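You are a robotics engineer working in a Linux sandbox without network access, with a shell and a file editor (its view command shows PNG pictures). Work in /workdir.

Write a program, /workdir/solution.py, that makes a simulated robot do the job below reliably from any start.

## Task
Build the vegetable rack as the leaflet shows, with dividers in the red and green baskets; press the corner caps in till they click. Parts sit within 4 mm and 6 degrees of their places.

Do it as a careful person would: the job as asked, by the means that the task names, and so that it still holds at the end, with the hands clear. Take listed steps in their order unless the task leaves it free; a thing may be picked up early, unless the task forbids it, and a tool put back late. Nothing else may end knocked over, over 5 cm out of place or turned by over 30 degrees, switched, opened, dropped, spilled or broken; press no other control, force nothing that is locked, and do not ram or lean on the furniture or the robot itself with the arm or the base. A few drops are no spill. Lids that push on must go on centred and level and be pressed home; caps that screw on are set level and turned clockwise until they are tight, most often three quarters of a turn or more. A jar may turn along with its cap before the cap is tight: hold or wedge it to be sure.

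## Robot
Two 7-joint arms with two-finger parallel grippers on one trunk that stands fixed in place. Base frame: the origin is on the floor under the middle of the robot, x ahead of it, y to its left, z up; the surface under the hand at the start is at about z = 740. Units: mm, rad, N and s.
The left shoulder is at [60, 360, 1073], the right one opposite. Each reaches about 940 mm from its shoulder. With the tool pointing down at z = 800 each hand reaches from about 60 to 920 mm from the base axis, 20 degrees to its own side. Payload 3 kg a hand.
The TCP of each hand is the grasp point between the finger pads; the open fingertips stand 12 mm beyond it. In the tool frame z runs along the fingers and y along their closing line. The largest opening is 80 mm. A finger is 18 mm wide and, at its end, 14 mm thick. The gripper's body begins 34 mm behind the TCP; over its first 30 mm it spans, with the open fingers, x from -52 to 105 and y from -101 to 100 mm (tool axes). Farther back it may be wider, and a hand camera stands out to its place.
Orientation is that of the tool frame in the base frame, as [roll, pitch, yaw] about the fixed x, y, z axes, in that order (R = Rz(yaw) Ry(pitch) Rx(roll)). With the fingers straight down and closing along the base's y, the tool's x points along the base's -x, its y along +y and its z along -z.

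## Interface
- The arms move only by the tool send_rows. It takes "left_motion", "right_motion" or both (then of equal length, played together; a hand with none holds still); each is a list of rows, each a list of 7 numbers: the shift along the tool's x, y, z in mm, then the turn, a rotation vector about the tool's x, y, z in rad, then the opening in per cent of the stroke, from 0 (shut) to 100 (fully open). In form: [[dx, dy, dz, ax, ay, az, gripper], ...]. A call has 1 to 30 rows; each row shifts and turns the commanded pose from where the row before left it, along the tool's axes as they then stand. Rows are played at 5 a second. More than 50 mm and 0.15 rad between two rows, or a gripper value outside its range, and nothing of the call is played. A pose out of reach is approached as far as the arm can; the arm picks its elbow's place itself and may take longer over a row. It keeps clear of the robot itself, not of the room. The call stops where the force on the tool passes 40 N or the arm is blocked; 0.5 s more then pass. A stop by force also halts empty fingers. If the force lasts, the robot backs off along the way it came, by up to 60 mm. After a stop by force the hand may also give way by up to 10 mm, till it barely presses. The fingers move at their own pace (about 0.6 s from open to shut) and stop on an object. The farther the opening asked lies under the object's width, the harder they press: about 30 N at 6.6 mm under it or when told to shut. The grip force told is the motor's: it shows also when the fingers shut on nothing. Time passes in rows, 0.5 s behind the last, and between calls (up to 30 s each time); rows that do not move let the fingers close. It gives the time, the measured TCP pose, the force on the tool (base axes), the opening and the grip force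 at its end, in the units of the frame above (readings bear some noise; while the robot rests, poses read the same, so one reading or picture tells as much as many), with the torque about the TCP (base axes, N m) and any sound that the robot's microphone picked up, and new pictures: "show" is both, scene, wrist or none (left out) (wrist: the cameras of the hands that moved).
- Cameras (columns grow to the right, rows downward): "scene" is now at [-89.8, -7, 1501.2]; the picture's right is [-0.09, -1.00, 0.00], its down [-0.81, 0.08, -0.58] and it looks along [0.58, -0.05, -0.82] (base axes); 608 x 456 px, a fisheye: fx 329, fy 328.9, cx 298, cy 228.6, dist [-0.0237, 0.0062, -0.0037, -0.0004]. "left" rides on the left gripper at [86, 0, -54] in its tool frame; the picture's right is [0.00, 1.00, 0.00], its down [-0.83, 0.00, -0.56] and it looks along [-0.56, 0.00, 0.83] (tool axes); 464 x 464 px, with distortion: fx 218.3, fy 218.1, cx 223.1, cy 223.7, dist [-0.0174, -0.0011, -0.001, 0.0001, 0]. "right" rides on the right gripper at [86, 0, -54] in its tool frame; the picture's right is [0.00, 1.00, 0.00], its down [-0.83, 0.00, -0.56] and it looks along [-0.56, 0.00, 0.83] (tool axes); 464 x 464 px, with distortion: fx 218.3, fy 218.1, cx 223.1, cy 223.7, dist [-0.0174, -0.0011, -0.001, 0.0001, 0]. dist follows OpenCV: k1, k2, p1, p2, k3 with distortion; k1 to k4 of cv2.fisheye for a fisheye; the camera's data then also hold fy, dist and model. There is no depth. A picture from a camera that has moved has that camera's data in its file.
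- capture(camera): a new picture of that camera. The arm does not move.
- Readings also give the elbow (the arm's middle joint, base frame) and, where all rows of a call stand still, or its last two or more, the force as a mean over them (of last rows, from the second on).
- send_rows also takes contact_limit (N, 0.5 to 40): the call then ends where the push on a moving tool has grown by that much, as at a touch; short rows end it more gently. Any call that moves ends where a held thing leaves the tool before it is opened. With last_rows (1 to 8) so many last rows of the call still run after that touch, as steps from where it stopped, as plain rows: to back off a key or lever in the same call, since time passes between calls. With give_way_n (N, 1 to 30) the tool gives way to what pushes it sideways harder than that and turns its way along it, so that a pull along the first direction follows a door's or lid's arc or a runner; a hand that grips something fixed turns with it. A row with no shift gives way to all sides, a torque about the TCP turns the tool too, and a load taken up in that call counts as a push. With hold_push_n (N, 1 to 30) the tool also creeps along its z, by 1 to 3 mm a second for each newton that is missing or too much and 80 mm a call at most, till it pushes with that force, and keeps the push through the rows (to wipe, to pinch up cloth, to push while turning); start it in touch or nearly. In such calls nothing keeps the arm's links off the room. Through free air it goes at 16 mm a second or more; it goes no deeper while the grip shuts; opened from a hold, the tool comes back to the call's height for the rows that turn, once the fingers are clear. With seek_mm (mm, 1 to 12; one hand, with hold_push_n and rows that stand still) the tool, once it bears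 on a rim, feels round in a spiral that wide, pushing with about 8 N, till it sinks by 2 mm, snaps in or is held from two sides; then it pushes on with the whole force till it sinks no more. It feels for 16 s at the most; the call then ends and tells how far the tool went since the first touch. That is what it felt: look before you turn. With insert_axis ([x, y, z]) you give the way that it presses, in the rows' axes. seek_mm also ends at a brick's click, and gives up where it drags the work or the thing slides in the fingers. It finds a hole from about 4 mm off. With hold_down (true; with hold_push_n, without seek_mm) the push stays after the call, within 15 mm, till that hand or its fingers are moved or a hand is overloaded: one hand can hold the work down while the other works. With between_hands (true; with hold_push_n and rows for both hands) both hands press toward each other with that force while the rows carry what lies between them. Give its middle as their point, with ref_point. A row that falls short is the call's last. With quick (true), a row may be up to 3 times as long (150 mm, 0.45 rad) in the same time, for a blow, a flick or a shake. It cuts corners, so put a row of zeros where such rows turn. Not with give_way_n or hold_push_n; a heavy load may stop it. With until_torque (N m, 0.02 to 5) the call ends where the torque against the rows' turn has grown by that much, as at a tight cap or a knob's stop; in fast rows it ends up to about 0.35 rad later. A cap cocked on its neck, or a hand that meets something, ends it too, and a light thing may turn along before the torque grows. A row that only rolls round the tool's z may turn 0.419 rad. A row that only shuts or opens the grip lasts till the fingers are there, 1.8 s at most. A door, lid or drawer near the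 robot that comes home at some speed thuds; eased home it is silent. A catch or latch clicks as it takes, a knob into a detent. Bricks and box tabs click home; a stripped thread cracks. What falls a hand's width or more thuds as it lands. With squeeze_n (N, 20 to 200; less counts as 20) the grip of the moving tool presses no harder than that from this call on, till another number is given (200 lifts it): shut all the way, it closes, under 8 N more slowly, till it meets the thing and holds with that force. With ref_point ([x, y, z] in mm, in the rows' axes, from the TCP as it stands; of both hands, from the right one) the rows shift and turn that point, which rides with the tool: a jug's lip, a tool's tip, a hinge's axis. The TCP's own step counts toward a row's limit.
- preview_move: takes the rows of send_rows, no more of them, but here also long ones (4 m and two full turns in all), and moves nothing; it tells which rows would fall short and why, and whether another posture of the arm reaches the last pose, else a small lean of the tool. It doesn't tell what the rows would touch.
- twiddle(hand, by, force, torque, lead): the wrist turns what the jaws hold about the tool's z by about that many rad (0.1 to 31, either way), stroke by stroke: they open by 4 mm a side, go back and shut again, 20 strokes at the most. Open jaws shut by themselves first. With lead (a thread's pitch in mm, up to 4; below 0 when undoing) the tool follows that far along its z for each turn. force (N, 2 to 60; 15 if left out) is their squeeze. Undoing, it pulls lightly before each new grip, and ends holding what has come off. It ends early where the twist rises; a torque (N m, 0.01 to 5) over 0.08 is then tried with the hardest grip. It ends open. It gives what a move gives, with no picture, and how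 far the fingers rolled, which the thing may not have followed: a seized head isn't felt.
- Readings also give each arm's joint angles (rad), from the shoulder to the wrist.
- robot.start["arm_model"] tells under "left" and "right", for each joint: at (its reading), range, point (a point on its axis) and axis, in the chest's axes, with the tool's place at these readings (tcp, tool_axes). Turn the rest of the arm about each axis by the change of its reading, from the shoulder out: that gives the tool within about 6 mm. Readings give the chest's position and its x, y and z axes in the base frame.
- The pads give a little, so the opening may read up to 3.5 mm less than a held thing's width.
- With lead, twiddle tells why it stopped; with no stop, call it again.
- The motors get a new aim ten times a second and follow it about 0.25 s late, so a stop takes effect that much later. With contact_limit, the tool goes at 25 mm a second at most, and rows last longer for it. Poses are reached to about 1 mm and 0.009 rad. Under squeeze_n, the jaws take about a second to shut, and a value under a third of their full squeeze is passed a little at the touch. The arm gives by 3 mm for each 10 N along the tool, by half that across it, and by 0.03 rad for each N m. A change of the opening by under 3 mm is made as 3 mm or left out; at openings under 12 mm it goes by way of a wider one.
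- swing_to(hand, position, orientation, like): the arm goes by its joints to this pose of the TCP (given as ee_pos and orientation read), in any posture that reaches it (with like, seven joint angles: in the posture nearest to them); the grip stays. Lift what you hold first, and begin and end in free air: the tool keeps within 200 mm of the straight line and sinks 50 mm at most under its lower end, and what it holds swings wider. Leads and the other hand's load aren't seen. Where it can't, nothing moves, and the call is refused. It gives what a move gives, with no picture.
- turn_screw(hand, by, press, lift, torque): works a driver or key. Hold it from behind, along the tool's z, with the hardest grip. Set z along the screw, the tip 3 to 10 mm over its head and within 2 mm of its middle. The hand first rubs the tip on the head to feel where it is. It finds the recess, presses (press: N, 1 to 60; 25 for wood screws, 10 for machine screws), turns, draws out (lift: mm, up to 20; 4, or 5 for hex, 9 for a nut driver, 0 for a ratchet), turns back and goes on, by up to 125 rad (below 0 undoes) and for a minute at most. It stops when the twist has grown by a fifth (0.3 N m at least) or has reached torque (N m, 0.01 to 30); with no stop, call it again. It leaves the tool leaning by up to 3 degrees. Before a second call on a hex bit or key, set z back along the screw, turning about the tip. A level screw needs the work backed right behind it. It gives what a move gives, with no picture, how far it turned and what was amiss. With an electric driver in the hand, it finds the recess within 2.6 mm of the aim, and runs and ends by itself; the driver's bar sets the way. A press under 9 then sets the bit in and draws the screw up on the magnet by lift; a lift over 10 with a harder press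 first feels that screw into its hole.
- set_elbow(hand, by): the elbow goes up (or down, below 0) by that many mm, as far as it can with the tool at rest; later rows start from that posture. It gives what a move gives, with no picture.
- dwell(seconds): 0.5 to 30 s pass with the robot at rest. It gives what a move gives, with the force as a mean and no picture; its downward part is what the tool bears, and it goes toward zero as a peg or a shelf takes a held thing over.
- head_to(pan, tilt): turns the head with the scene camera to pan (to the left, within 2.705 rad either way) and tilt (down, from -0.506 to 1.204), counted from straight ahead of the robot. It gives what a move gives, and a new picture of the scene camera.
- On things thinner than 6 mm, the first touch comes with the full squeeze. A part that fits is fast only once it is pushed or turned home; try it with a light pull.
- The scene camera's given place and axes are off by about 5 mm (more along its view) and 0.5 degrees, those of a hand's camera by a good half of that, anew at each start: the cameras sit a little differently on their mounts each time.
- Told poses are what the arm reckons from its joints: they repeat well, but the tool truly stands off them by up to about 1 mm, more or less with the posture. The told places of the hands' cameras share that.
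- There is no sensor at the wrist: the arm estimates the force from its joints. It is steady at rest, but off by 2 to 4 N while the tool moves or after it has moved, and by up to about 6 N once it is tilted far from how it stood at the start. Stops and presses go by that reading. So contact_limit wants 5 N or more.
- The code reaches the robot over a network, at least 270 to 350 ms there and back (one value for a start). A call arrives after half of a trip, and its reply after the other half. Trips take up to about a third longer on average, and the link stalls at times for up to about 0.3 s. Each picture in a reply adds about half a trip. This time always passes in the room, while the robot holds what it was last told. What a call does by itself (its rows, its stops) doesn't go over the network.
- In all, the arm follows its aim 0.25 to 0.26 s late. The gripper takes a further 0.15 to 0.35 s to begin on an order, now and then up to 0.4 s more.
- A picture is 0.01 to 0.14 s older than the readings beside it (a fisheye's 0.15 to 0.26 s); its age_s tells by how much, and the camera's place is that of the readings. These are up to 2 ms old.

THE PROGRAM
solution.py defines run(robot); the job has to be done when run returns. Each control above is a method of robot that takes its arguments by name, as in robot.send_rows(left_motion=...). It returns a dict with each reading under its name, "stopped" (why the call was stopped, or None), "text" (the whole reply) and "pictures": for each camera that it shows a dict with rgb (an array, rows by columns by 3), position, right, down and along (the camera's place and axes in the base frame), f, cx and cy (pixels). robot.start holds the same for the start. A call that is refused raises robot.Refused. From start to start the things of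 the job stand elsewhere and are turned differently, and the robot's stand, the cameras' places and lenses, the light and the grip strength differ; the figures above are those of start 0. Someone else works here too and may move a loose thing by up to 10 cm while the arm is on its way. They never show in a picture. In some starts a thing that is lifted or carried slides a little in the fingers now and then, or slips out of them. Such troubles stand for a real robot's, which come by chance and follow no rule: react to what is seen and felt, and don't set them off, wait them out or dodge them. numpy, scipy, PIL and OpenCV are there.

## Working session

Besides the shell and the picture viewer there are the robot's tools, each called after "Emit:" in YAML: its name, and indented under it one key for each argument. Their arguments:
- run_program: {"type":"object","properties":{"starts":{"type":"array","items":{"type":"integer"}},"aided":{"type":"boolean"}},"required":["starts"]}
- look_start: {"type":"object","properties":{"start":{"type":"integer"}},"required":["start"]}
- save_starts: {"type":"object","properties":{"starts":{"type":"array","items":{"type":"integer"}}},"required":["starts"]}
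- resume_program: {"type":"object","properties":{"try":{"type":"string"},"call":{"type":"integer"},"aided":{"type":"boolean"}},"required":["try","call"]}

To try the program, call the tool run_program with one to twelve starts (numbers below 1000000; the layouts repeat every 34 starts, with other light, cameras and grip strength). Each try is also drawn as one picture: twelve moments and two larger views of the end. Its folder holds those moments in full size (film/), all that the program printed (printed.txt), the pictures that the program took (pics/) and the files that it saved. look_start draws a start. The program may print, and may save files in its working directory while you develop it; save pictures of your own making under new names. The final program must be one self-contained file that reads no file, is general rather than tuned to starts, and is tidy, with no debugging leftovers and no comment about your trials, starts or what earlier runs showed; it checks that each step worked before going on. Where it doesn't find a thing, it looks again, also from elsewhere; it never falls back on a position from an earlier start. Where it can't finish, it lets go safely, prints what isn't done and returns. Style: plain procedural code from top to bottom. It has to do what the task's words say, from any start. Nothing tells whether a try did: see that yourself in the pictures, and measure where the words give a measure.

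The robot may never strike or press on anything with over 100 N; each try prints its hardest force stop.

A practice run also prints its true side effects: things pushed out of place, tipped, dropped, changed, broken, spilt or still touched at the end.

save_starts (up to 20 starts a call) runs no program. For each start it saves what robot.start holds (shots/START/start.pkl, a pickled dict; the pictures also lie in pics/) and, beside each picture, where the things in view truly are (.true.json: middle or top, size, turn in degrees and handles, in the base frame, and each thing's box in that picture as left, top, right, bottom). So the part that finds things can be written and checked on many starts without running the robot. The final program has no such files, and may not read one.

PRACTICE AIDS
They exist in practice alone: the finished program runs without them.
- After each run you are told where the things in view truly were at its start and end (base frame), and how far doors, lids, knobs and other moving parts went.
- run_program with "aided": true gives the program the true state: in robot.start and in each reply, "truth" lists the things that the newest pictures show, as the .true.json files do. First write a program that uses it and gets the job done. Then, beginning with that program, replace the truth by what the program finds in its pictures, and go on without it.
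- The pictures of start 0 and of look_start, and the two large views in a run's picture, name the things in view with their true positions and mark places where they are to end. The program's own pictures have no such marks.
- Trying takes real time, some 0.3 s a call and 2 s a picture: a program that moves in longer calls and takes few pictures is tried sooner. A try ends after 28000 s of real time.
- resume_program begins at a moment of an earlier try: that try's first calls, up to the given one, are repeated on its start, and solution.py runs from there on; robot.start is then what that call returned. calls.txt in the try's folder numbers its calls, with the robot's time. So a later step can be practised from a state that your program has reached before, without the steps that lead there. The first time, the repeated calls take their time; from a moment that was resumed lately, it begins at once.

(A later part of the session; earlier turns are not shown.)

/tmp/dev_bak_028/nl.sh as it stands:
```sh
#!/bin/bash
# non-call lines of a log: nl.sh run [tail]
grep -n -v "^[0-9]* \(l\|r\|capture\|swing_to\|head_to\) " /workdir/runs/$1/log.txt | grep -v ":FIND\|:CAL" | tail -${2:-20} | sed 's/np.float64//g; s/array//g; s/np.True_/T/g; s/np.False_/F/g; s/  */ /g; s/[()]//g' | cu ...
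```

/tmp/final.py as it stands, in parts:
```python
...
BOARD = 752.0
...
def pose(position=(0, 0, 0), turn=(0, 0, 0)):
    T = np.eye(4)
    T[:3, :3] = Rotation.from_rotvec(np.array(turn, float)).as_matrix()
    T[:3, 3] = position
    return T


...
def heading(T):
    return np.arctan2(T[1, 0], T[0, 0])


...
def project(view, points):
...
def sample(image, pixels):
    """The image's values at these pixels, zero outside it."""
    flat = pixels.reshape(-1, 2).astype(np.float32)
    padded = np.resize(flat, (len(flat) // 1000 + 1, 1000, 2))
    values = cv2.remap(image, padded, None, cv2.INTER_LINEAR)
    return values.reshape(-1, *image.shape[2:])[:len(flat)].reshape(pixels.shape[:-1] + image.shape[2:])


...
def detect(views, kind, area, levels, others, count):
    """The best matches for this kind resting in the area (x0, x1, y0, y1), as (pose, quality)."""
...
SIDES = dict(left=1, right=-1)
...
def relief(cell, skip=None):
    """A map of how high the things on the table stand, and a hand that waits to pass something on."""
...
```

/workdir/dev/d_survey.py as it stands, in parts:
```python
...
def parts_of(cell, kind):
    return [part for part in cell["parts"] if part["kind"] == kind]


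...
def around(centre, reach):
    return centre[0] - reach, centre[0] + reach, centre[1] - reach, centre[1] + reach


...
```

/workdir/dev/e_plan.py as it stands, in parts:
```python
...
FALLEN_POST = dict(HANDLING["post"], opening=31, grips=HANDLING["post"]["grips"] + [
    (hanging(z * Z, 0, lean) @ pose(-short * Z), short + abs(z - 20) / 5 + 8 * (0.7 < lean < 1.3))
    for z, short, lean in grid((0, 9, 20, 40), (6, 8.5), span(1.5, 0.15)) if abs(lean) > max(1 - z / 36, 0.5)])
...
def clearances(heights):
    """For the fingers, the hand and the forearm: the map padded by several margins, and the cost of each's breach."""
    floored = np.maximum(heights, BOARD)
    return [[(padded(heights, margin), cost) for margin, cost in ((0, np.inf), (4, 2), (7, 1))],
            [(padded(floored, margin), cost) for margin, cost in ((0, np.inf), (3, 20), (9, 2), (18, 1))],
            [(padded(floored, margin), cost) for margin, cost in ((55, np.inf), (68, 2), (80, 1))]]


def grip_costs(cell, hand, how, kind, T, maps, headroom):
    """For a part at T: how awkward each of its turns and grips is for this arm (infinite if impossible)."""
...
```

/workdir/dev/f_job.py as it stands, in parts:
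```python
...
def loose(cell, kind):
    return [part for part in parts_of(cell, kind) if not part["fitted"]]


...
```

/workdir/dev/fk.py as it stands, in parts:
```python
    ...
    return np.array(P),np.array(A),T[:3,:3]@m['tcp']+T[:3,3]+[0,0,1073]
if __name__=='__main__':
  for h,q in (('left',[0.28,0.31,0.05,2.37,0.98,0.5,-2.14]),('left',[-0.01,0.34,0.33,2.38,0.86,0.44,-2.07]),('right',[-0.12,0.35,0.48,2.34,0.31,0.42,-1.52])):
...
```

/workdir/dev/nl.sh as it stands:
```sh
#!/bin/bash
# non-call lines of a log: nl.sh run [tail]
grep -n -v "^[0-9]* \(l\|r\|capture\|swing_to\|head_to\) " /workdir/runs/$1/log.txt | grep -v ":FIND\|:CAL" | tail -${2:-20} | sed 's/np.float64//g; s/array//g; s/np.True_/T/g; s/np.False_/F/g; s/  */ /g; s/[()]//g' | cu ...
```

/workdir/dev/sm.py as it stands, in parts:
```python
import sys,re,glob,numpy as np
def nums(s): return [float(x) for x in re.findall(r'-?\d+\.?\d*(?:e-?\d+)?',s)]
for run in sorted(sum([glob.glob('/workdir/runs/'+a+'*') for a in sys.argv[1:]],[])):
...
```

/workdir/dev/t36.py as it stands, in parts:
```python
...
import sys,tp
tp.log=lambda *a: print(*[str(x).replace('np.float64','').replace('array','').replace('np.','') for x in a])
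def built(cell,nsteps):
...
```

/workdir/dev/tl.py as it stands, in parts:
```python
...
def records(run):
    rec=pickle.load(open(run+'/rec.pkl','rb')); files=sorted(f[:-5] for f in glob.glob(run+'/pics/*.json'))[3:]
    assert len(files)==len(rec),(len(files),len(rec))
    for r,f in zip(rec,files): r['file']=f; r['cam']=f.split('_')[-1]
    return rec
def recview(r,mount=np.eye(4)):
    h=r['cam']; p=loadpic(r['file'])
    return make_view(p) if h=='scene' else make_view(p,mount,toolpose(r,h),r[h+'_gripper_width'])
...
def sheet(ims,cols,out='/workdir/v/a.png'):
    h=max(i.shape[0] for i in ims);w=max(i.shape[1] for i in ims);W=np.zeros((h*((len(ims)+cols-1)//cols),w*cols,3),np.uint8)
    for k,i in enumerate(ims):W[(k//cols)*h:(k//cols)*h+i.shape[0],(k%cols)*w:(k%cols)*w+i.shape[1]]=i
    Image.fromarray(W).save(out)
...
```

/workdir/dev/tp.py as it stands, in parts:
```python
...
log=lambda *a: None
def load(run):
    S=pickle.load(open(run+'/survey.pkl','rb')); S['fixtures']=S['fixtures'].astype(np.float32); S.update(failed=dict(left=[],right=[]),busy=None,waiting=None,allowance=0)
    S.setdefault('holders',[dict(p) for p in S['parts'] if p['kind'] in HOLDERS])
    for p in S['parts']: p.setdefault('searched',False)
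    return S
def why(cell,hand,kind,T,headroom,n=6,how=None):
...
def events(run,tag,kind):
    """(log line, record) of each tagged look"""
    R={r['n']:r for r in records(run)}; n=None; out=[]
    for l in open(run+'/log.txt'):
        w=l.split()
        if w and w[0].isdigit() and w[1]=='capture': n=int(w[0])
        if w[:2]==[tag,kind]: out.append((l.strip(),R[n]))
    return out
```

```bash
cd /workdir/dev && ./nl.sh 039_start272 400 200 | grep -v "RACK\|HOME\|NOTE search" | sed -n 14,110p
```

```text
115:PLAN post right 5.0 [ 385.45 -294.92 800.23] [ 579.04 -183.22 840. ] [-0.33 -0.05 0.14 -0.46 -0.07 0.13] [ 0. 0. 19.]
118:PRE post 0.48 [0.52 0.37 0.03] | err [0.97 0.45 0.25] tilt 0/0
119:HITCH the post wasn't seen where it had been
127:NOTE rack 0.64 [-0.69 -0.19 0.1 ] 
135:NOTE found post 0.68 [ 385.54 -294.8 800.62] 1.0 | err [0.54 0.2 0.62] tilt 0/0
136:PLAN post right 5.0 [ 385.54 -294.8 800.62] [ 577.89 -183.68 840. ] [-0.61 -0.08 0.13 -0.45 -0.07 0.13] [ 0. 0. 19.]
139:PRE post 0.56 [ 0.14 -0.13 -0.05] | err [0.68 0.08 0.57] tilt 0/0
144:HELD post 0.56 [ 0.15 -0.31 0.26] [-0. -0. -0.] | err [1.14 1.3 1.37] tilt 0/0
148:DOWN post False True 0.9
153:PLAN post right 5.1 [385.44 69.81 799.98] [462.15 23.02 840.01] [-0.39 0. -0. -0.28 0. -0. ] [ 0. 0. 19.]
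156:PRE post 0.73 [0.11 0.63 0.05] | err [0.55 0.45 0.03] tilt 0/0
160:HITCH the right arm stopped: stopped in row 7 right hand: the held thing left the tool; the commanded pose is now the measured one
169:NOTE rack 0.62 [-0.57 -0.72 0.28] 
186:NOTE found post 0.77 [420.36 51.17 800.12] 1.0 | err [ 0.36 -0.83 0.12] tilt 0/0
187:PLAN post right 4.7 [420.36 51.17 800.12] [462.01 22.55 840.01] [-0.72 -0. 0. -0.28 0. -0. ] [ 0. 0. 19.]
191:PRE post 0.82 [-0.3 0.13 0.04] | err [ 0.07 -0.69 0.16] tilt 0/0
196:HELD post 0.71 [-0.28 -0.18 -0.16] [-0. 0. -0.] | err [-0.54 -0.71 0.66] tilt 0/0
200:DOWN post False True 0.9
205:PLAN post left 5.8 [385.54 134.86 799.98] [578.5 21.92 840. ] [-0.44 0. 0. -0.48 0. 0. ] [ 0. 0. 19.]
209:PRE post 0.79 [-0.06 -0.35 -0. ] | err [ 0.48 -0.49 -0.02] tilt 0/0
214:HELD post 0.82 [-0.35 0.29 -0.4 ] [ 0. 0. -0.] | err [ 0.22 -0.12 0.9 ] tilt 0/1
218:DOWN post False True 0.4
223:PLAN yellow left 3.9 [520.32 194.67 802.01] [519.91 -80.86 920. ] [-1.17 -0. -0. -0.74 0. 0. ] [ 0. 66.2 -24. ]
226:PRE yellow 0.79 [-0.05 0.16 -0.29] | err [ 0.26 -0.18 -0.28] tilt 0/0
229:NOTE missed 0.32834495435191796 0.0
230:HITCH the yellow basket wasn't gripped
240:NOTE rack 0.66 [-0.36 0.48 0.1 ] 
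256:NOTE found yellow 0.72 [473.08 170.82 801.79] 1.0 | err [ 1.08 -0.19 -0.21] tilt 0/0
257:PLAN yellow left 3.6 [473.08 170.82 801.79] [519.55 -80.38 920. ] [-1.19 -0. -0. -0.88 0. 0. ] [ -0. -66.2 -24. ]
260:PRE yellow 0.84 [-0.14 0.01 -0.17] | err [ 0.95 -0.17 -0.37] tilt 0/0
265:HELD yellow 0.95 [-0.4 0.39 -0.32] [-0. -0. -0.] | err [ 0.48 -0.86 0.03] tilt 0/0
268:DOWN yellow False True 0.3
273:PLAN post left 5.7 [315.69 69.78 799.91] [462.53 23.16 950.01] [-0.2 0. -0. -0.36 0. 0. ] [ 0. 0. 19.]
276:PRE post 0.85 [-0.24 -0.42 0. ] | err [ 0.44 -0.64 -0.09] tilt 0/0
281:HELD post 0.84 [0.32 0.22 0.24] [-0. 0.01 -0. ] | err [-0.19 -0.33 0.36] tilt 0/0
285:DOWN post False True 0.7
290:PLAN post left 6.3 [315.73 134.48 799.9 ] [578.98 21.65 950. ] [-0.06 -0. -0. -0.22 0. 0. ] [ 0. 0. 19.]
293:PRE post 0.71 [-0.11 0.11 -0.03] | err [ 0.62 -0.42 -0.13] tilt 0/0
298:HELD post 0.88 [0.46 0.22 0.27] [ 0.01 0.01 -0. ] | err [ 0.51 -0.5 0.23] tilt 0/0
302:DOWN post False True -0.1
307:PLAN post left 6.7 [ 315.12 -230.41 800.15] [ 461.23 -183.68 950. ] [-0.41 -0. 0. -0.39 0. 0. ] [ 0. 0. 19.]
310:PRE post 0.85 [-0.05 0.03 0.02] | err [ 0.07 -0.39 0.17] tilt 0/0
315:HELD post 0.9 [-0.04 0.38 -0.11] [ 0. 0. -0.] | err [ 0.23 -0.55 0.71] tilt 0/1
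319:DOWN post False True 0.6
324:PLAN post left 7.3 [ 315.53 -295.3 800.1 ] [ 576.88 -184.54 950. ] [-0.37 0. -0. -0.25 0. 0. ] [ 0. 0. 19.]
327:PRE post 0.85 [-0.43 0. 0.17] | err [ 0.09 -0.3 0.27] tilt 0/0
331:HITCH the left arm stopped: stopped in row 14 left hand: the held thing left the tool; the commanded pose is now the measured one
342:NOTE rack 0.74 [-0.18 -0.22 0.11] | err [-0.17 -0.12 0.12] tilt 0/0
357:NOTE found post 0.81 [ 546.64 -257.83 763.33] 0.0 | err [-0.36 0.17 0.33] tilt 90/90
358:PLAN post left inf [ 546.64 -257.83 763.33] [ 576.83 -184.69 950. ] [-2.71 0.28 -0.61 -1.55 -0.9 -0.01] [ 0. 0. 19.]
359:PLAN post left inf [ 546.64 -257.83 763.33] [ 315.12 -230.41 800.15] [-2.71 0.28 -0.61 0.38 0.33 -0.84] [ 0. 0. 19.]
360:NOTE sweep right [-0.97 -0.26 0. ] [ 599.4 -247.37 783.44] [-0.08 0.29 -0.96]
371:NOTE rack 0.74 [-0. 0.09 0.27] | err [-0.16 -0.02 0.27] tilt 0/0
379:NOTE found post 0.77 [ 518.72 -271.23 763.08] -0.0 | err [-0.28 -0.23 0.08] tilt 90/90
380:PLAN post left inf [ 518.72 -271.23 763.08] [ 576.85 -184.59 950. ] [-2.69 0.29 -0.6 -1.55 -0.9 -0.01] [ 0. 0. 19.]
381:PLAN post left inf [ 518.72 -271.23 763.08] [ 315.12 -230.41 800.15] [-2.69 0.29 -0.6 0.38 0.33 -0.84] [ 0. 0. 19.]
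382:NOTE sweep right [-0.97 -0.26 0. ] [ 571.31 -262.54 783.8 ] [-0.11 0.42 -0.9 ]
393:NOTE rack 0.72 [0. 0.03 0.22] | err [-0.15 -0. 0.23] tilt 0/0
408:NOTE found post 0.82 [ 502.16 -281.81 763.17] 0.0 | err [0.16 0.19 0.17] tilt 90/90
409:PLAN post left inf [ 502.16 -281.81 763.17] [ 576.85 -184.56 950. ] [-2.74 0.26 -0.62 -1.55 -0.9 -0.01] [ 0. 0. 19.]
410:PLAN post left inf [ 502.16 -281.81 763.17] [ 315.12 -230.41 800.15] [-2.74 0.26 -0.62 0.38 0.33 -0.84] [ 0. 0. 19.]
411:NOTE sweep right [-0.97 -0.26 0. ] [ 552.12 -272.09 783.26] [-0.08 0.29 -0.96]
422:NOTE rack 0.75 [-0.12 0.02 0.33] | err [-0.29 0.02 0.33] tilt 0/0
437:NOTE found post 0.83 [ 483.22 -287.23 762.93] 0.0 | err [ 0.22 -0.23 -0.07] tilt 90/90
438:PLAN post left inf [ 483.22 -287.23 762.93] [ 576.69 -184.56 950. ] [-2.73 0.27 -0.62 -1.55 -0.9 -0.01] [ 0. 0. 19.]
439:PLAN post left inf [ 483.22 -287.23 762.93] [ 315.12 -230.41 800.15] [-2.73 0.27 -0.62 0.38 0.33 -0.84] [ 0. 0. 19.]
440:NOTE sweep right [0.87 0.5 0. ] [ 435.93 -320.55 783.64] [-0.22 0.38 -0.9 ]
451:NOTE rack 0.74 [ 0.2 -0.06 0.21] | err [-0.09 -0.02 0.21] tilt 0/0
459:NOTE found post 0.87 [ 506.57 -253.19 763.19] -0.0 | err [ 0.57 -0.19 0.19] tilt 90/90
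460:PLAN post left inf [ 506.57 -253.19 763.19] [ 576.93 -184.6 950. ] [-2.75 0.26 -0.62 -1.55 -0.9 -0.01] [ 0. 0. 19.]
461:PLAN post left inf [ 506.57 -253.19 763.19] [ 315.12 -230.41 800.15] [-2.75 0.26 -0.62 0.38 0.33 -0.84] [ 0. 0. 19.]
462:NOTE sweep right [-0.87 -0.5 0. ] [ 546.2 -238.13 784.17] [-0.28 0.49 -0.83]
473:NOTE rack 0.73 [ 0.03 -0.08 0.33] | err [-0.05 -0.11 0.33] tilt 0/0
488:NOTE found post 0.83 [ 494.95 -265.45 763.07] -0.0 | err [-0.05 -0.45 0.07] tilt 90/90
489:PLAN post left inf [ 494.95 -265.45 763.07] [ 576.87 -184.73 950. ] [-2.76 0.25 -0.62 -1.56 -0.9 -0.01] [ 0. 0. 19.]
490:PLAN post left inf [ 494.95 -265.45 763.07] [ 315.12 -230.41 800.15] [-2.76 0.25 -0.62 0.38 0.33 -0.84] [ 0. 0. 19.]
491:NOTE sweep right [-0.97 -0.26 0. ] [ 550.77 -255.9 783.79] [-0.11 0.42 -0.9 ]
502:NOTE rack 0.75 [0.06 0.15 0.66] | err [0.02 0.03 0.67] tilt 0/0
517:NOTE found post 0.83 [ 486.78 -269.07 763.27] -0.0 | err [ 0.78 -0.07 0.27] tilt 90/90
518:PLAN post left inf [ 486.78 -269.07 763.27] [ 576.99 -184.55 950. ] [-2.76 0.25 -0.62 -1.55 -0.9 -0.01] [ 0. 0. 19.]
519:PLAN post left inf [ 486.78 -269.07 763.27] [ 315.12 -230.41 800.15] [-2.76 0.25 -0.62 0.38 0.33 -0.84] [ 0. 0. 19.]
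520:NOTE sweep right [0.87 0.5 0. ] [ 455.2 -295.13 784.25] [-0.28 0.49 -0.83]
531:NOTE rack 0.75 [0.18 0.12 0.53] | err [0.21 0.15 0.53] tilt 0/0
546:NOTE found post 0.83 [ 497.13 -259.1 763.19] -0.0 | err [ 1.13 -0.1 0.19] tilt 90/90
547:PLAN post left inf [ 497.13 -259.1 763.19] [ 577.19 -184.41 950. ] [-2.76 0.25 -0.62 -1.55 -0.9 -0.01] [ 0. 0. 19.]
548:PLAN post left inf [ 497.13 -259.1 763.19] [ 315.12 -230.41 800.15] [-2.76 0.25 -0.62 0.38 0.33 -0.84] [ 0. 0. 19.]
549:NOTE sweep right [-0.87 -0.5 0. ] [ 535.9 -244.54 784.18] [-0.28 0.49 -0.83]
560:NOTE rack 0.74 [-0.1 -0.09 0.54] | err [0.1 0.07 0.54] tilt 0/0
568:NOTE found post 0.82 [ 440.47 -315.11 762.96] -0.0 | err [ 1.47 -0.11 -0.04] tilt 90/90
569:PLAN post right 26.9 [ 440.47 -315.11 762.96] [ 577.12 -184.48 950. ] [-2.37 -0.36 -0.37 -1.24 0.99 -0.34] [-5.2 0. 22.99]
572:PRE post 0.9 [-1.24 0.04 0.01] | err [ 0.22 -0.07 -0.03] tilt 90/90
577:HELD post 0.84 [ 0.71 -0.28 -0.92] [ 0. -0.01 -0. ] | err [-0.35 0. 0.97] tilt 1/180
581:DOWN post False True 1.1
586:PLAN green right 4.1 [ 558.38 -379.29 801.58] [ 520.04 -81.68 1030. ] [-0.64 0. 0. -1.08 0. -0. ] [ -0. -66.2 -24. ]
589:PRE green 0.78 [ 0.58 -0.47 0.53] | err [-0.04 0.27 0.11] tilt 0/0
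594:HELD green 0.93 [ 1.2 -0.51 -0.1 ] [ 0. -0.01 0. ] | err [0.16 0.03 0.3 ] tilt 0/0
597:DOWN green False True -0.1
```

```bash
cd /workdir/dev && cat > t62.py <<'E'
from tp import *
import tp,sys
def state(run,n_posts_yellow,keep):
    """red and yellow built, n posts on yellow; the posts nearest to `keep` stay loose"""
    cell=load(run)
    return cell
def replay(run,upto):
    """parts as the log's PLAN/HOME lines leave them, up to a log line"""
    import re
    cell=load(run); L=open(run+'/log.txt').read().split('\n')[:upto]; last=None
    for l in L:
        w=l.split()
        if w[:1]==['PLAN'] and 'inf' not in l:
            v=[float(x) for x in re.findall(r'-?\d+\.?\d*',l[l.index('['):])]; last=(w[1],np.array(v[:3]),np.array(v[3:6]))
        if w[:1]==['DOWN']:
            k,a,b=last; p=min(loose(cell,k),key=lambda p:np.linalg.norm(p['pose'][:3,3]-a))
            h=heading(parts_of(cell,'red')[0]['pose']); onrack=b[2]>835 or (k=='divider' and b[2]>788)
            p['pose']=pose(b,(h+(np.pi/2 if k=='divider' else 0))*Z); p['fitted']=onrack
    return cell
def lying(p,T): p['pose']=T; p['searched']=True
def post_pose(run,line):
    """pose of the found post from the picture before this log line"""
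    import re
    L=open(run+'/log.txt').read().split('\n'); v=[float(x) for x in re.findall(r'-?\d+\.?\d*',L[line-1][L[line-1].index('['):])]
    ns=[int(l.split()[0]) for l in L[:line] if ' capture ' in l][-3:]; cell=load(run); R=records(run)
    views=[recview(r,cell['mounts'][r['cam']]) for r in R if r['n'] in ns]
    return detect(views,'post',around(v,15),[BOARD],(),1)[0][0],views
if __name__=='__main__':
    ims=[]
    for run,line,upto in (('../runs/039_start304',295,314),('../runs/039_start272',357,357)):
        cell=replay(run,upto); T,views=post_pose(run,line); print(T[:3,3],T[:3,2]); ims+=[v['rgb'].clip(0,255).astype(np.uint8) for v in views]
        p=loose(cell,'post')[0]; print(len(loose(cell,'post'))); lying(p,T); maps=clearances(relief(cell))
        for hand in SIDES:
            c=grip_costs(cell,hand,FALLEN_POST,'post',T,maps,55).min(0); o=np.argsort(c)[:5]
            print(hand,[(round(c[i],1),FALLEN_POST['grips'][i][0][:3,3].round(),round(np.arccos(-FALLEN_POST['grips'][i][0][2,2]),2)) for i in o])
            why(cell,hand,'post',T,55,3,FALLEN_POST)
    sheet(ims,3)
E
python3 t62.py | sed 's/np.float64//g; s/array//g'
```

```text
[411.27 233.79 762.96] [ 0.73  0.68 -0.  ]
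1
left [((inf), ([ 0.,  0., 19.]), (0.9)), ((inf), ([ 0.,  0., 19.]), (0.75)), ((inf), ([ 0.,  0., 19.]), (0.6)), ((inf), ([ 0.,  0., 19.]), (0.45)), ((inf), ([ 0.,  0., 19.]), (0.3))]
left True turn 36 grip 34 roll -2.04 lean [ 0.06 -0.03] strain/floor/fing/hand/arm [ -57.9   -5.9   10.2   -0.8 -106.8]
left True turn 24 grip 41 roll 1.10 lean [ 0.06 -0.03] strain/floor/fing/hand/arm [ -57.9   -5.9   10.2   -0.8 -106.8]
left True turn 12 grip 115 roll -2.14 lean [-0.31  0.2 ] strain/floor/fing/hand/arm [-131.9   -3.5   12.6  -23.3 -148.5]
right [((inf), ([ 0.,  0., 19.]), (0.9)), ((inf), ([ 0.,  0., 19.]), (0.75)), ((inf), ([ 0.,  0., 19.]), (0.6)), ((inf), ([ 0.,  0., 19.]), (0.45)), ((inf), ([ 0.,  0., 19.]), (0.3))]
right True turn 36 grip 34 roll -2.86 lean [-0.02 -0.07] strain/floor/fing/hand/arm [-115.9   -5.9   10.2   -0.8 -106.8]
right True turn 24 grip 41 roll 0.28 lean [-0.02 -0.07] strain/floor/fing/hand/arm [-115.9   -5.9   10.2   -0.8 -106.8]
right True turn 36 grip 52 roll -2.85 lean [-0.02 -0.07] strain/floor/fing/hand/arm [-124.4   -5.9    9.7    3.9 -106.8]
[ 546.74 -257.87  763.35] [-0.89  0.46  0.  ]
1
left [((inf), ([ 0.,  0., 19.]), (0.9)), ((inf), ([ 0.,  0., 19.]), (0.75)), ((inf), ([ 0.,  0., 19.]), (0.6)), ((inf), ([ 0.,  0., 19.]), (0.45)), ((inf), ([ 0.,  0., 19.]), (0.3))]
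left True turn 36 grip 105 roll 0.40 lean [-0.09  0.2 ] strain/floor/fing/hand/arm [73.1 -4.6 43.7  0.8 49. ]
left True turn 24 grip 88 roll -2.73 lean [-0.09  0.2 ] strain/floor/fing/hand/arm [54.6 -4.6 24.5 35.3 55.2]
left True turn 36 grip 77 roll 0.41 lean [-0.09  0.2 ] strain/floor/fing/hand/arm [54.6 -4.6 24.5 36.1 55.2]
right [((inf), ([ 0.,  0., 19.]), (0.9)), ((inf), ([ 0.,  0., 19.]), (0.75)), ((inf), ([ 0.,  0., 19.]), (0.6)), ((inf), ([ 0.,  0., 19.]), (0.45)), ((inf), ([ 0.,  0., 19.]), (0.3))]
right True turn 36 grip 78 roll 0.66 lean [0.23 0.29] strain/floor/fing/hand/arm [-212.5   -3.5   29.4    8.6  -27.4]
right True turn 36 grip 64 roll 0.66 lean [0.23 0.29] strain/floor/fing/hand/arm [-212.9   -1.1   28.9   10.9  -25. ]
right True turn 36 grip 105 roll 0.64 lean [0.13 0.18] strain/floor/fing/hand/arm [-223.9   -4.6   43.7    0.8  -22. ]
```

View /workdir/v/a.png

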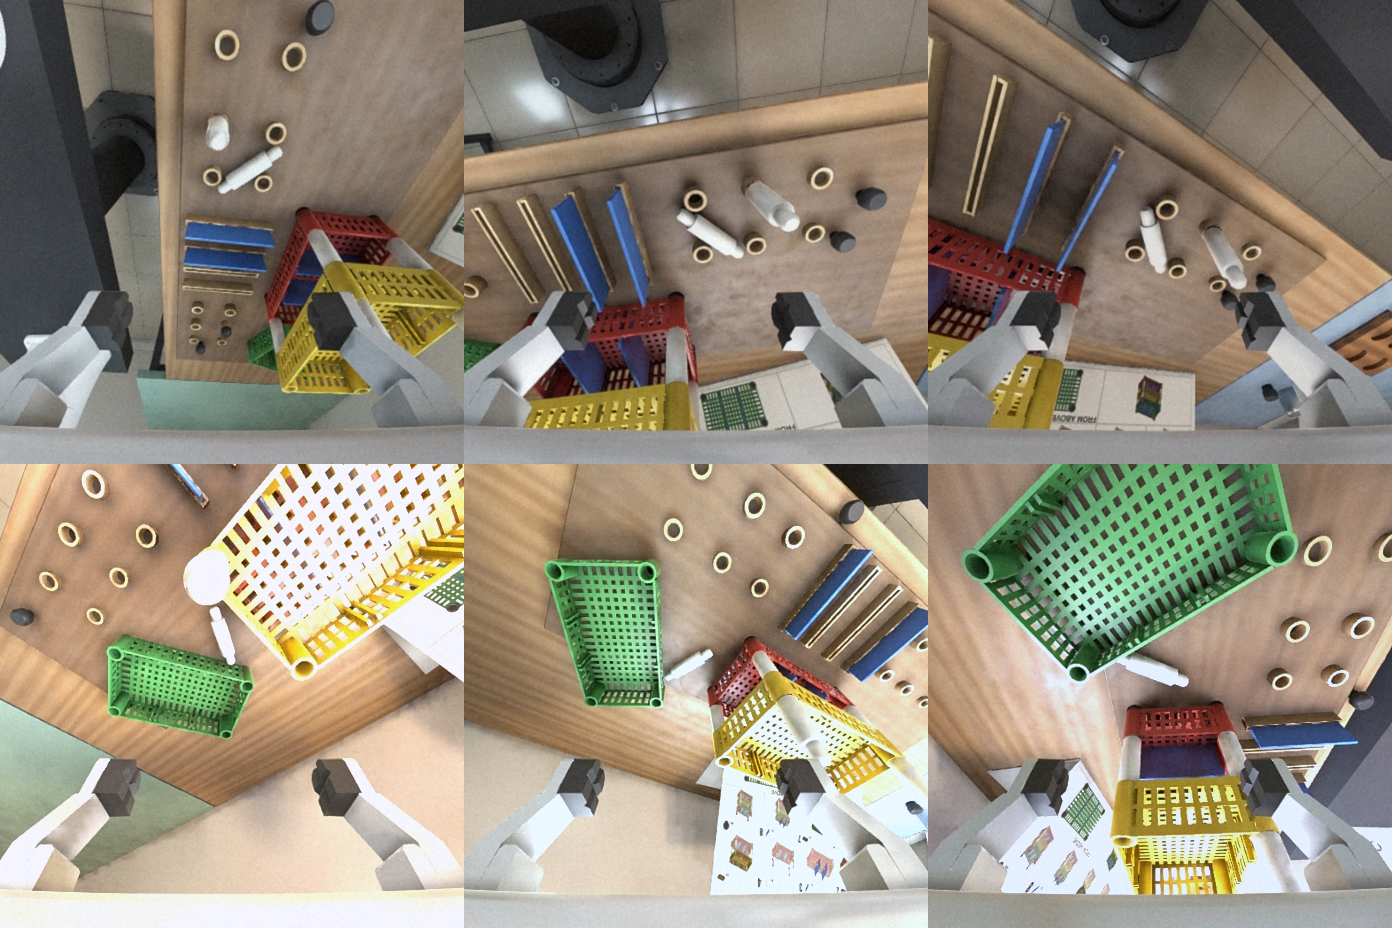

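```bash
cd /workdir/dev && grep -A5 "NOTE sweep" ../runs/039_start272/log.txt | grep -v capture | sed 's/  */ /g; s/q \[[^]]*\]//' | cut -c1-170 | head -48; cat > t63.py <<'E'
from tp import *
ims=[]
for run in ('../runs/039_start304','../runs/039_start272','../runs/038_start207','../runs/039_start281'):
    cell=load(run); R=records(run); c=parts_of(cell,'red')[0]['pose'][:3,3]
    xs,ys=np.meshgrid(np.arange(c[0]+170,c[0]-330,-1.),np.arange(c[1]+500,c[1]-500,-1.),indexing='ij')
    P=np.stack([xs,ys,np.full_like(xs,760)],-1); best=np.full(xs.shape,1e9); im=np.zeros(xs.shape+(3,),np.uint8)
    for r in R[1:13]:
        v=recview(r,cell['mounts'][r['cam']]); px=project(v,P); d=np.linalg.norm(P[...,:2]-v['camera'][:2,3],axis=-1)/(v['camera'][2,3]-760); d[sample(v['clear'],px)<.99]=1e9
        k=d<best; im[k]=sample(v['rgb'],px).clip(0,255)[k]; best=np.minimum(best,d)
    for x in (-135,-205):
        for y in (150,215,280):
            for s in (-1,1): cv2.circle(im,(500-s*y,170-x),11,(0,255,255),1)
    for y in (-400,400): cv2.line(im,(500+y,0),(500+y,500),(255,0,255),1)
    for x in (100,-250): cv2.line(im,(0,170-x),(1000,170-x),(255,0,255),1)
    ims.append(cv2.resize(im,None,fx=.8,fy=.8,interpolation=cv2.INTER_AREA))
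sheet(ims,2)
E
python3 t63.py
```

```text
NOTE sweep right [-0.97 -0.26 0. ] [ 599.4 -247.37 783.44] [-0.08 0.29 -0.96]
269 r 7 t 738.4 [599.8, -246.5, 818.6] [-3.14, 0.3, -1.304] F [0.3, -0.6, 0.5] w 0.0 
270 r 8 9 t 740.9 [598.9, -247.4, 783.5] [-3.141, 0.299, -1.314] F [2.1, -2.1, 1.4] w 0.0 
271 r 20 9 t 744.6 [541.7, -264.1, 786.6] [-3.138, 0.295, -1.311] F [-1.2, 0.0, 1.0] w 0.0  stopped in row 14 (right hand): the force on the tool changed by as much as wa
272 r 2 t 745.8 [541.5, -263.8, 836.4] [-3.138, 0.295, -1.311] F [1.2, -0.7, -1.3] w 0.0 
273 r 26 t 751.9 [480.3, -61.8, 1060.2] [3.14, 0.003, 2.681] F [1.5, 0.3, -0.2] w 79.9 
--
NOTE sweep right [-0.97 -0.26 0. ] [ 571.31 -262.54 783.8 ] [-0.11 0.42 -0.9 ]
286 r 8 t 805.2 [571.8, -261.9, 819.3] [3.138, 0.45, -1.311] F [2.3, -0.3, -0.6] w 0.0 
287 r 8 9 t 807.6 [570.7, -263.1, 783.4] [3.14, 0.45, -1.314] F [-0.8, 0.1, -2.0] w 0.0 
288 r 20 9 t 810.6 [528.7, -273.9, 783.6] [-3.14, 0.45, -1.314] F [-1.0, -1.6, -0.9] w 0.0  stopped in row 11 (right hand): the force on the tool changed by as much as wa
289 r 2 t 811.8 [529.0, -274.0, 833.0] [-3.14, 0.449, -1.305] F [0.6, -0.3, -2.0] w 0.0 
290 r 26 t 817.9 [480.1, -61.7, 1061.0] [-3.142, -0.001, 2.684] F [1.1, -1.0, -0.6] w 79.9 
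--
NOTE sweep right [-0.97 -0.26 0. ] [ 552.12 -272.09 783.26] [-0.08 0.29 -0.96]
309 r 8 t 890.6 [553.0, -272.7, 817.4] [3.141, 0.3, -1.307] F [-0.3, -0.3, -0.1] w 0.0 
310 r 7 9 t 892.8 [551.3, -271.5, 784.2] [3.141, 0.3, -1.307] F [1.1, -0.9, 2.1] w 0.0 
311 r 20 9 t 895.9 [508.3, -284.6, 787.5] [-3.138, 0.295, -1.307] F [-0.1, -0.3, 1.2] w 0.0  stopped in row 11 (right hand): the force on the tool changed by as much as w
312 r 2 t 897.1 [508.0, -284.8, 837.2] [-3.138, 0.295, -1.309] F [2.3, -1.3, -0.2] w 0.0 
313 r 27 t 903.4 [480.4, -61.2, 1060.1] [-3.142, 0.002, 2.684] F [0.1, -0.4, 0.5] w 79.7 
--
NOTE sweep right [0.87 0.5 0. ] [ 435.93 -320.55 783.64] [-0.22 0.38 -0.9 ]
332 r 9 t 975.6 [436.1, -320.5, 818.4] [3.136, 0.454, -1.051] F [0.3, -0.5, -0.7] w 0.0 
333 r 7 9 t 977.9 [435.8, -320.6, 783.7] [-3.14, 0.45, -1.049] F [-0.4, -2.3, -0.6] w 0.0 
334 r 21 9 t 980.9 [473.0, -299.6, 784.4] [-3.138, 0.45, -1.051] F [0.2, -0.7, -1.0] w 0.0  stopped in row 11 (right hand): the force on the tool changed by as much as wa
335 r 2 t 982.1 [473.5, -299.4, 834.4] [-3.138, 0.447, -1.051] F [0.3, -0.3, -3.4] w 0.0 
336 r 29 t 988.8 [479.4, -61.5, 1059.1] [-3.138, 0.0, 2.686] F [1.4, -2.5, -0.8] w 79.6 
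--
NOTE sweep right [-0.87 -0.5 0. ] [ 546.2 -238.13 784.17] [-0.28 0.49 -0.83]
349 r 13 t 1042.9 [546.1, -238.7, 818.4] [3.136, 0.597, -1.053] F [0.1, -0.1, -0.6] w 0.0 
350 r 7 9 t 1045.1 [546.3, -238.1, 784.3] [3.142, 0.605, -1.049] F [-1.0, -2.7, 0.8] w 0.0 
351 r 21 9 t 1047.9 [516.9, -257.4, 787.4] [-3.138, 0.6, -1.049] F [0.3, -2.0, -2.5] w 0.0  stopped in row 10 (right hand): the force on the tool changed by as much as wa
352 r 2 t 1049.1 [516.8, -257.8, 837.1] [-3.138, 0.599, -1.049] F [-0.2, -2.8, -1.9] w 0.0 
353 r 29 t 1055.8 [479.2, -61.3, 1059.9] [3.14, 0.002, 2.686] F [3.0, -1.4, 1.6] w 79.7 
--
NOTE sweep right [-0.97 -0.26 0. ] [ 550.77 -255.9 783.79] [-0.11 0.42 -0.9 ]
372 r 8 t 1128.8 [551.2, -255.8, 819.1] [-3.136, 0.447, -1.304] F [-0.5, -0.7, 0.6] w 0.0 
373 r 8 9 t 1131.2 [550.1, -256.2, 783.1] [3.137, 0.449, -1.31] F [1.1, -1.3, 2.1] w 0.0 
374 r 20 9 t 1133.8 [518.4, -264.5, 783.7] [3.14, 0.449, -1.311] F [1.7, -0.3, -0.3] w 0.0  stopped in row 9 (right hand): the force on the tool changed by as much as was
375 r 2 t 1135.1 [518.7, -263.9, 833.4] [3.141, 0.449, -1.311] F [0.5, 0.2, -1.9] w 0.0 
376 r 27 t 1141.3 [480.0, -62.3, 1060.1] [3.138, 0.0, 2.679] F [-0.4, -2.6, 0.2] w 79.9 
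--
NOTE sweep right [0.87 0.5 0. ] [ 455.2 -295.13 784.25] [-0.28 0.49 -0.83]
395 r 9 t 1213.6 [455.4, -295.2, 818.8] [-3.14, 0.606, -1.044] F [0.1, -1.7, -1.3] w 0.0 
396 r 7 9 t 1215.8 [455.7, -295.1, 783.8] [3.136, 0.597, -1.049] F [0.5, -2.2, -0.2] w 0.0 
397 r 20 9 t 1218.4 [484.5, -278.4, 784.9] [3.138, 0.597, -1.049] F [0.6, -1.0, 0.7] w 0.0  stopped in row 9 (right hand): the force on the tool changed by as much as was
398 r 2 t 1219.7 [485.3, -278.7, 834.1] [3.138, 0.593, -1.049] F [-0.1, -2.6, -2.6] w 0.0 
399 r 28 t 1226.2 [480.8, -62.2, 1061.4] [3.136, 0.0, 2.678] F [2.1, -2.4, -0.7] w 79.7 
```

View /workdir/v/a.png

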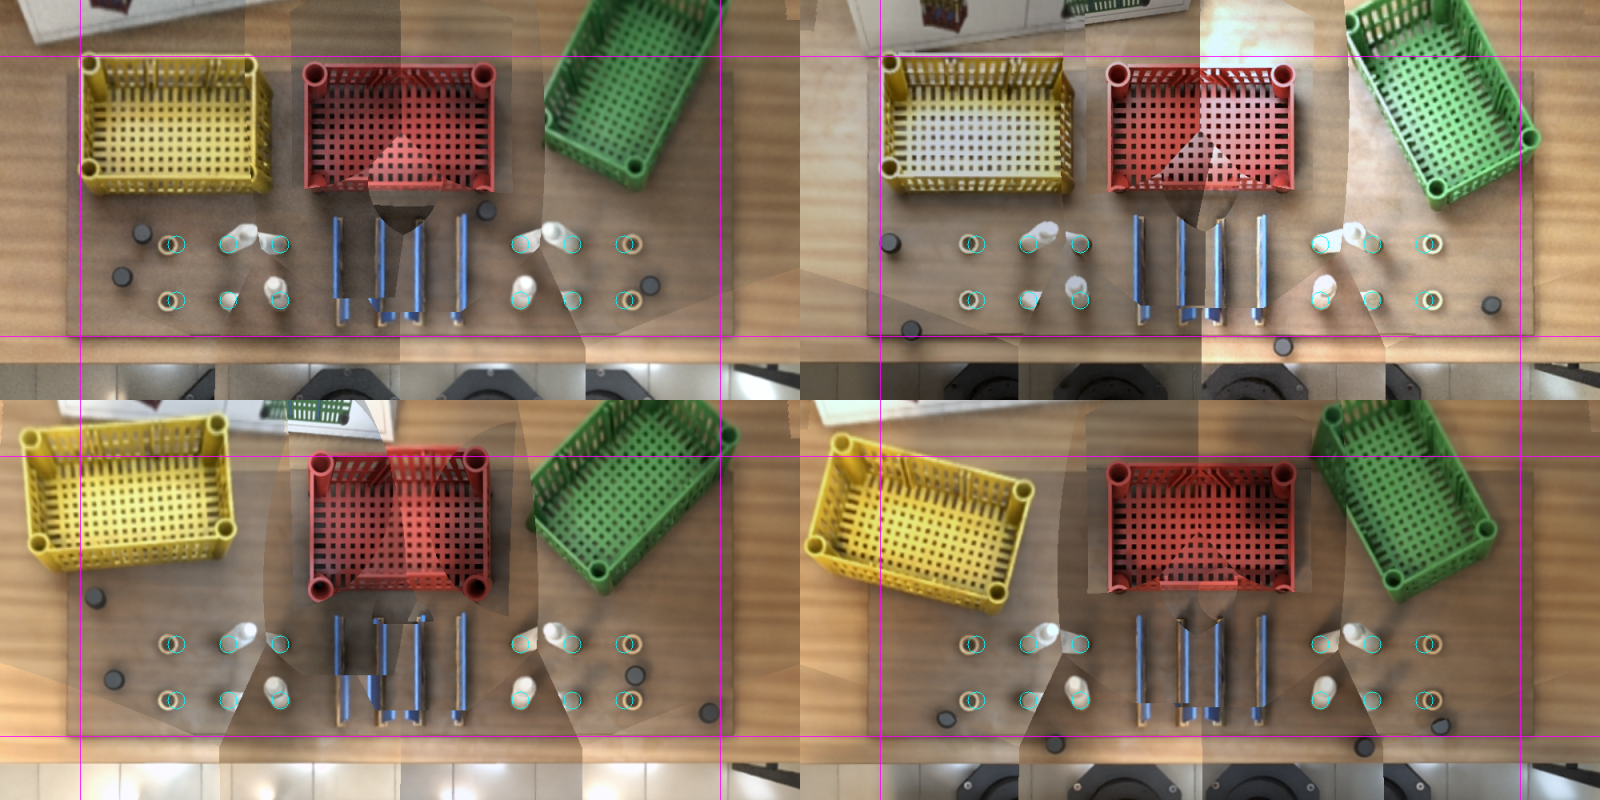

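```bash
cd /workdir/dev && cat > t64.py <<'E'
from tp import *
run='../runs/039_start304'; cell=load(run); R=records(run); L=open(run+'/log.txt').read().split('\n')
ims=[]
for c in ([435,360],[365,-220],[435,220]):
    cand=[]
    for r in R[1:]:
        if r['cam']=='scene' or (c[1]==220 and r['n']<175): continue
        cam=np.array(json.load(open(r['file']+'.json'))['position']); cand.append((np.linalg.norm(cam-[*c,760]),r))
    row=[]
    for d,r in sorted(cand,key=lambda a:a[0]):
        v=recview(r,cell['mounts'][r['cam']]); p=project(v,np.array([*c,760.]))
        if sample(v['clear'],p[None])[0]<.99 or not(25<p[0]<440 and 25<p[1]<400): continue
        s=6; x0,y0=(p-25).astype(int); im=cv2.resize(v['rgb'][y0:y0+50,x0:x0+50].clip(0,255).astype(np.uint8),None,fx=s,fy=s,interpolation=cv2.INTER_CUBIC)
        for z,col in ((752,(255,0,255)),(762,(0,255,0)),(767.5,(0,255,255))):
            for a in np.arange(0,6.28,.3):
                u=project(v,np.array([c[0]+11*np.cos(a),c[1]+11*np.sin(a),z])); cv2.circle(im,tuple(np.round((u-[x0,y0]+.5)*s).astype(int)),1,col,-1)
        row.append(im)
        if len(row)==5: break
    ims+=row
sheet(ims,5)
E
python3 t64.py
```

```text
(no output)
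```

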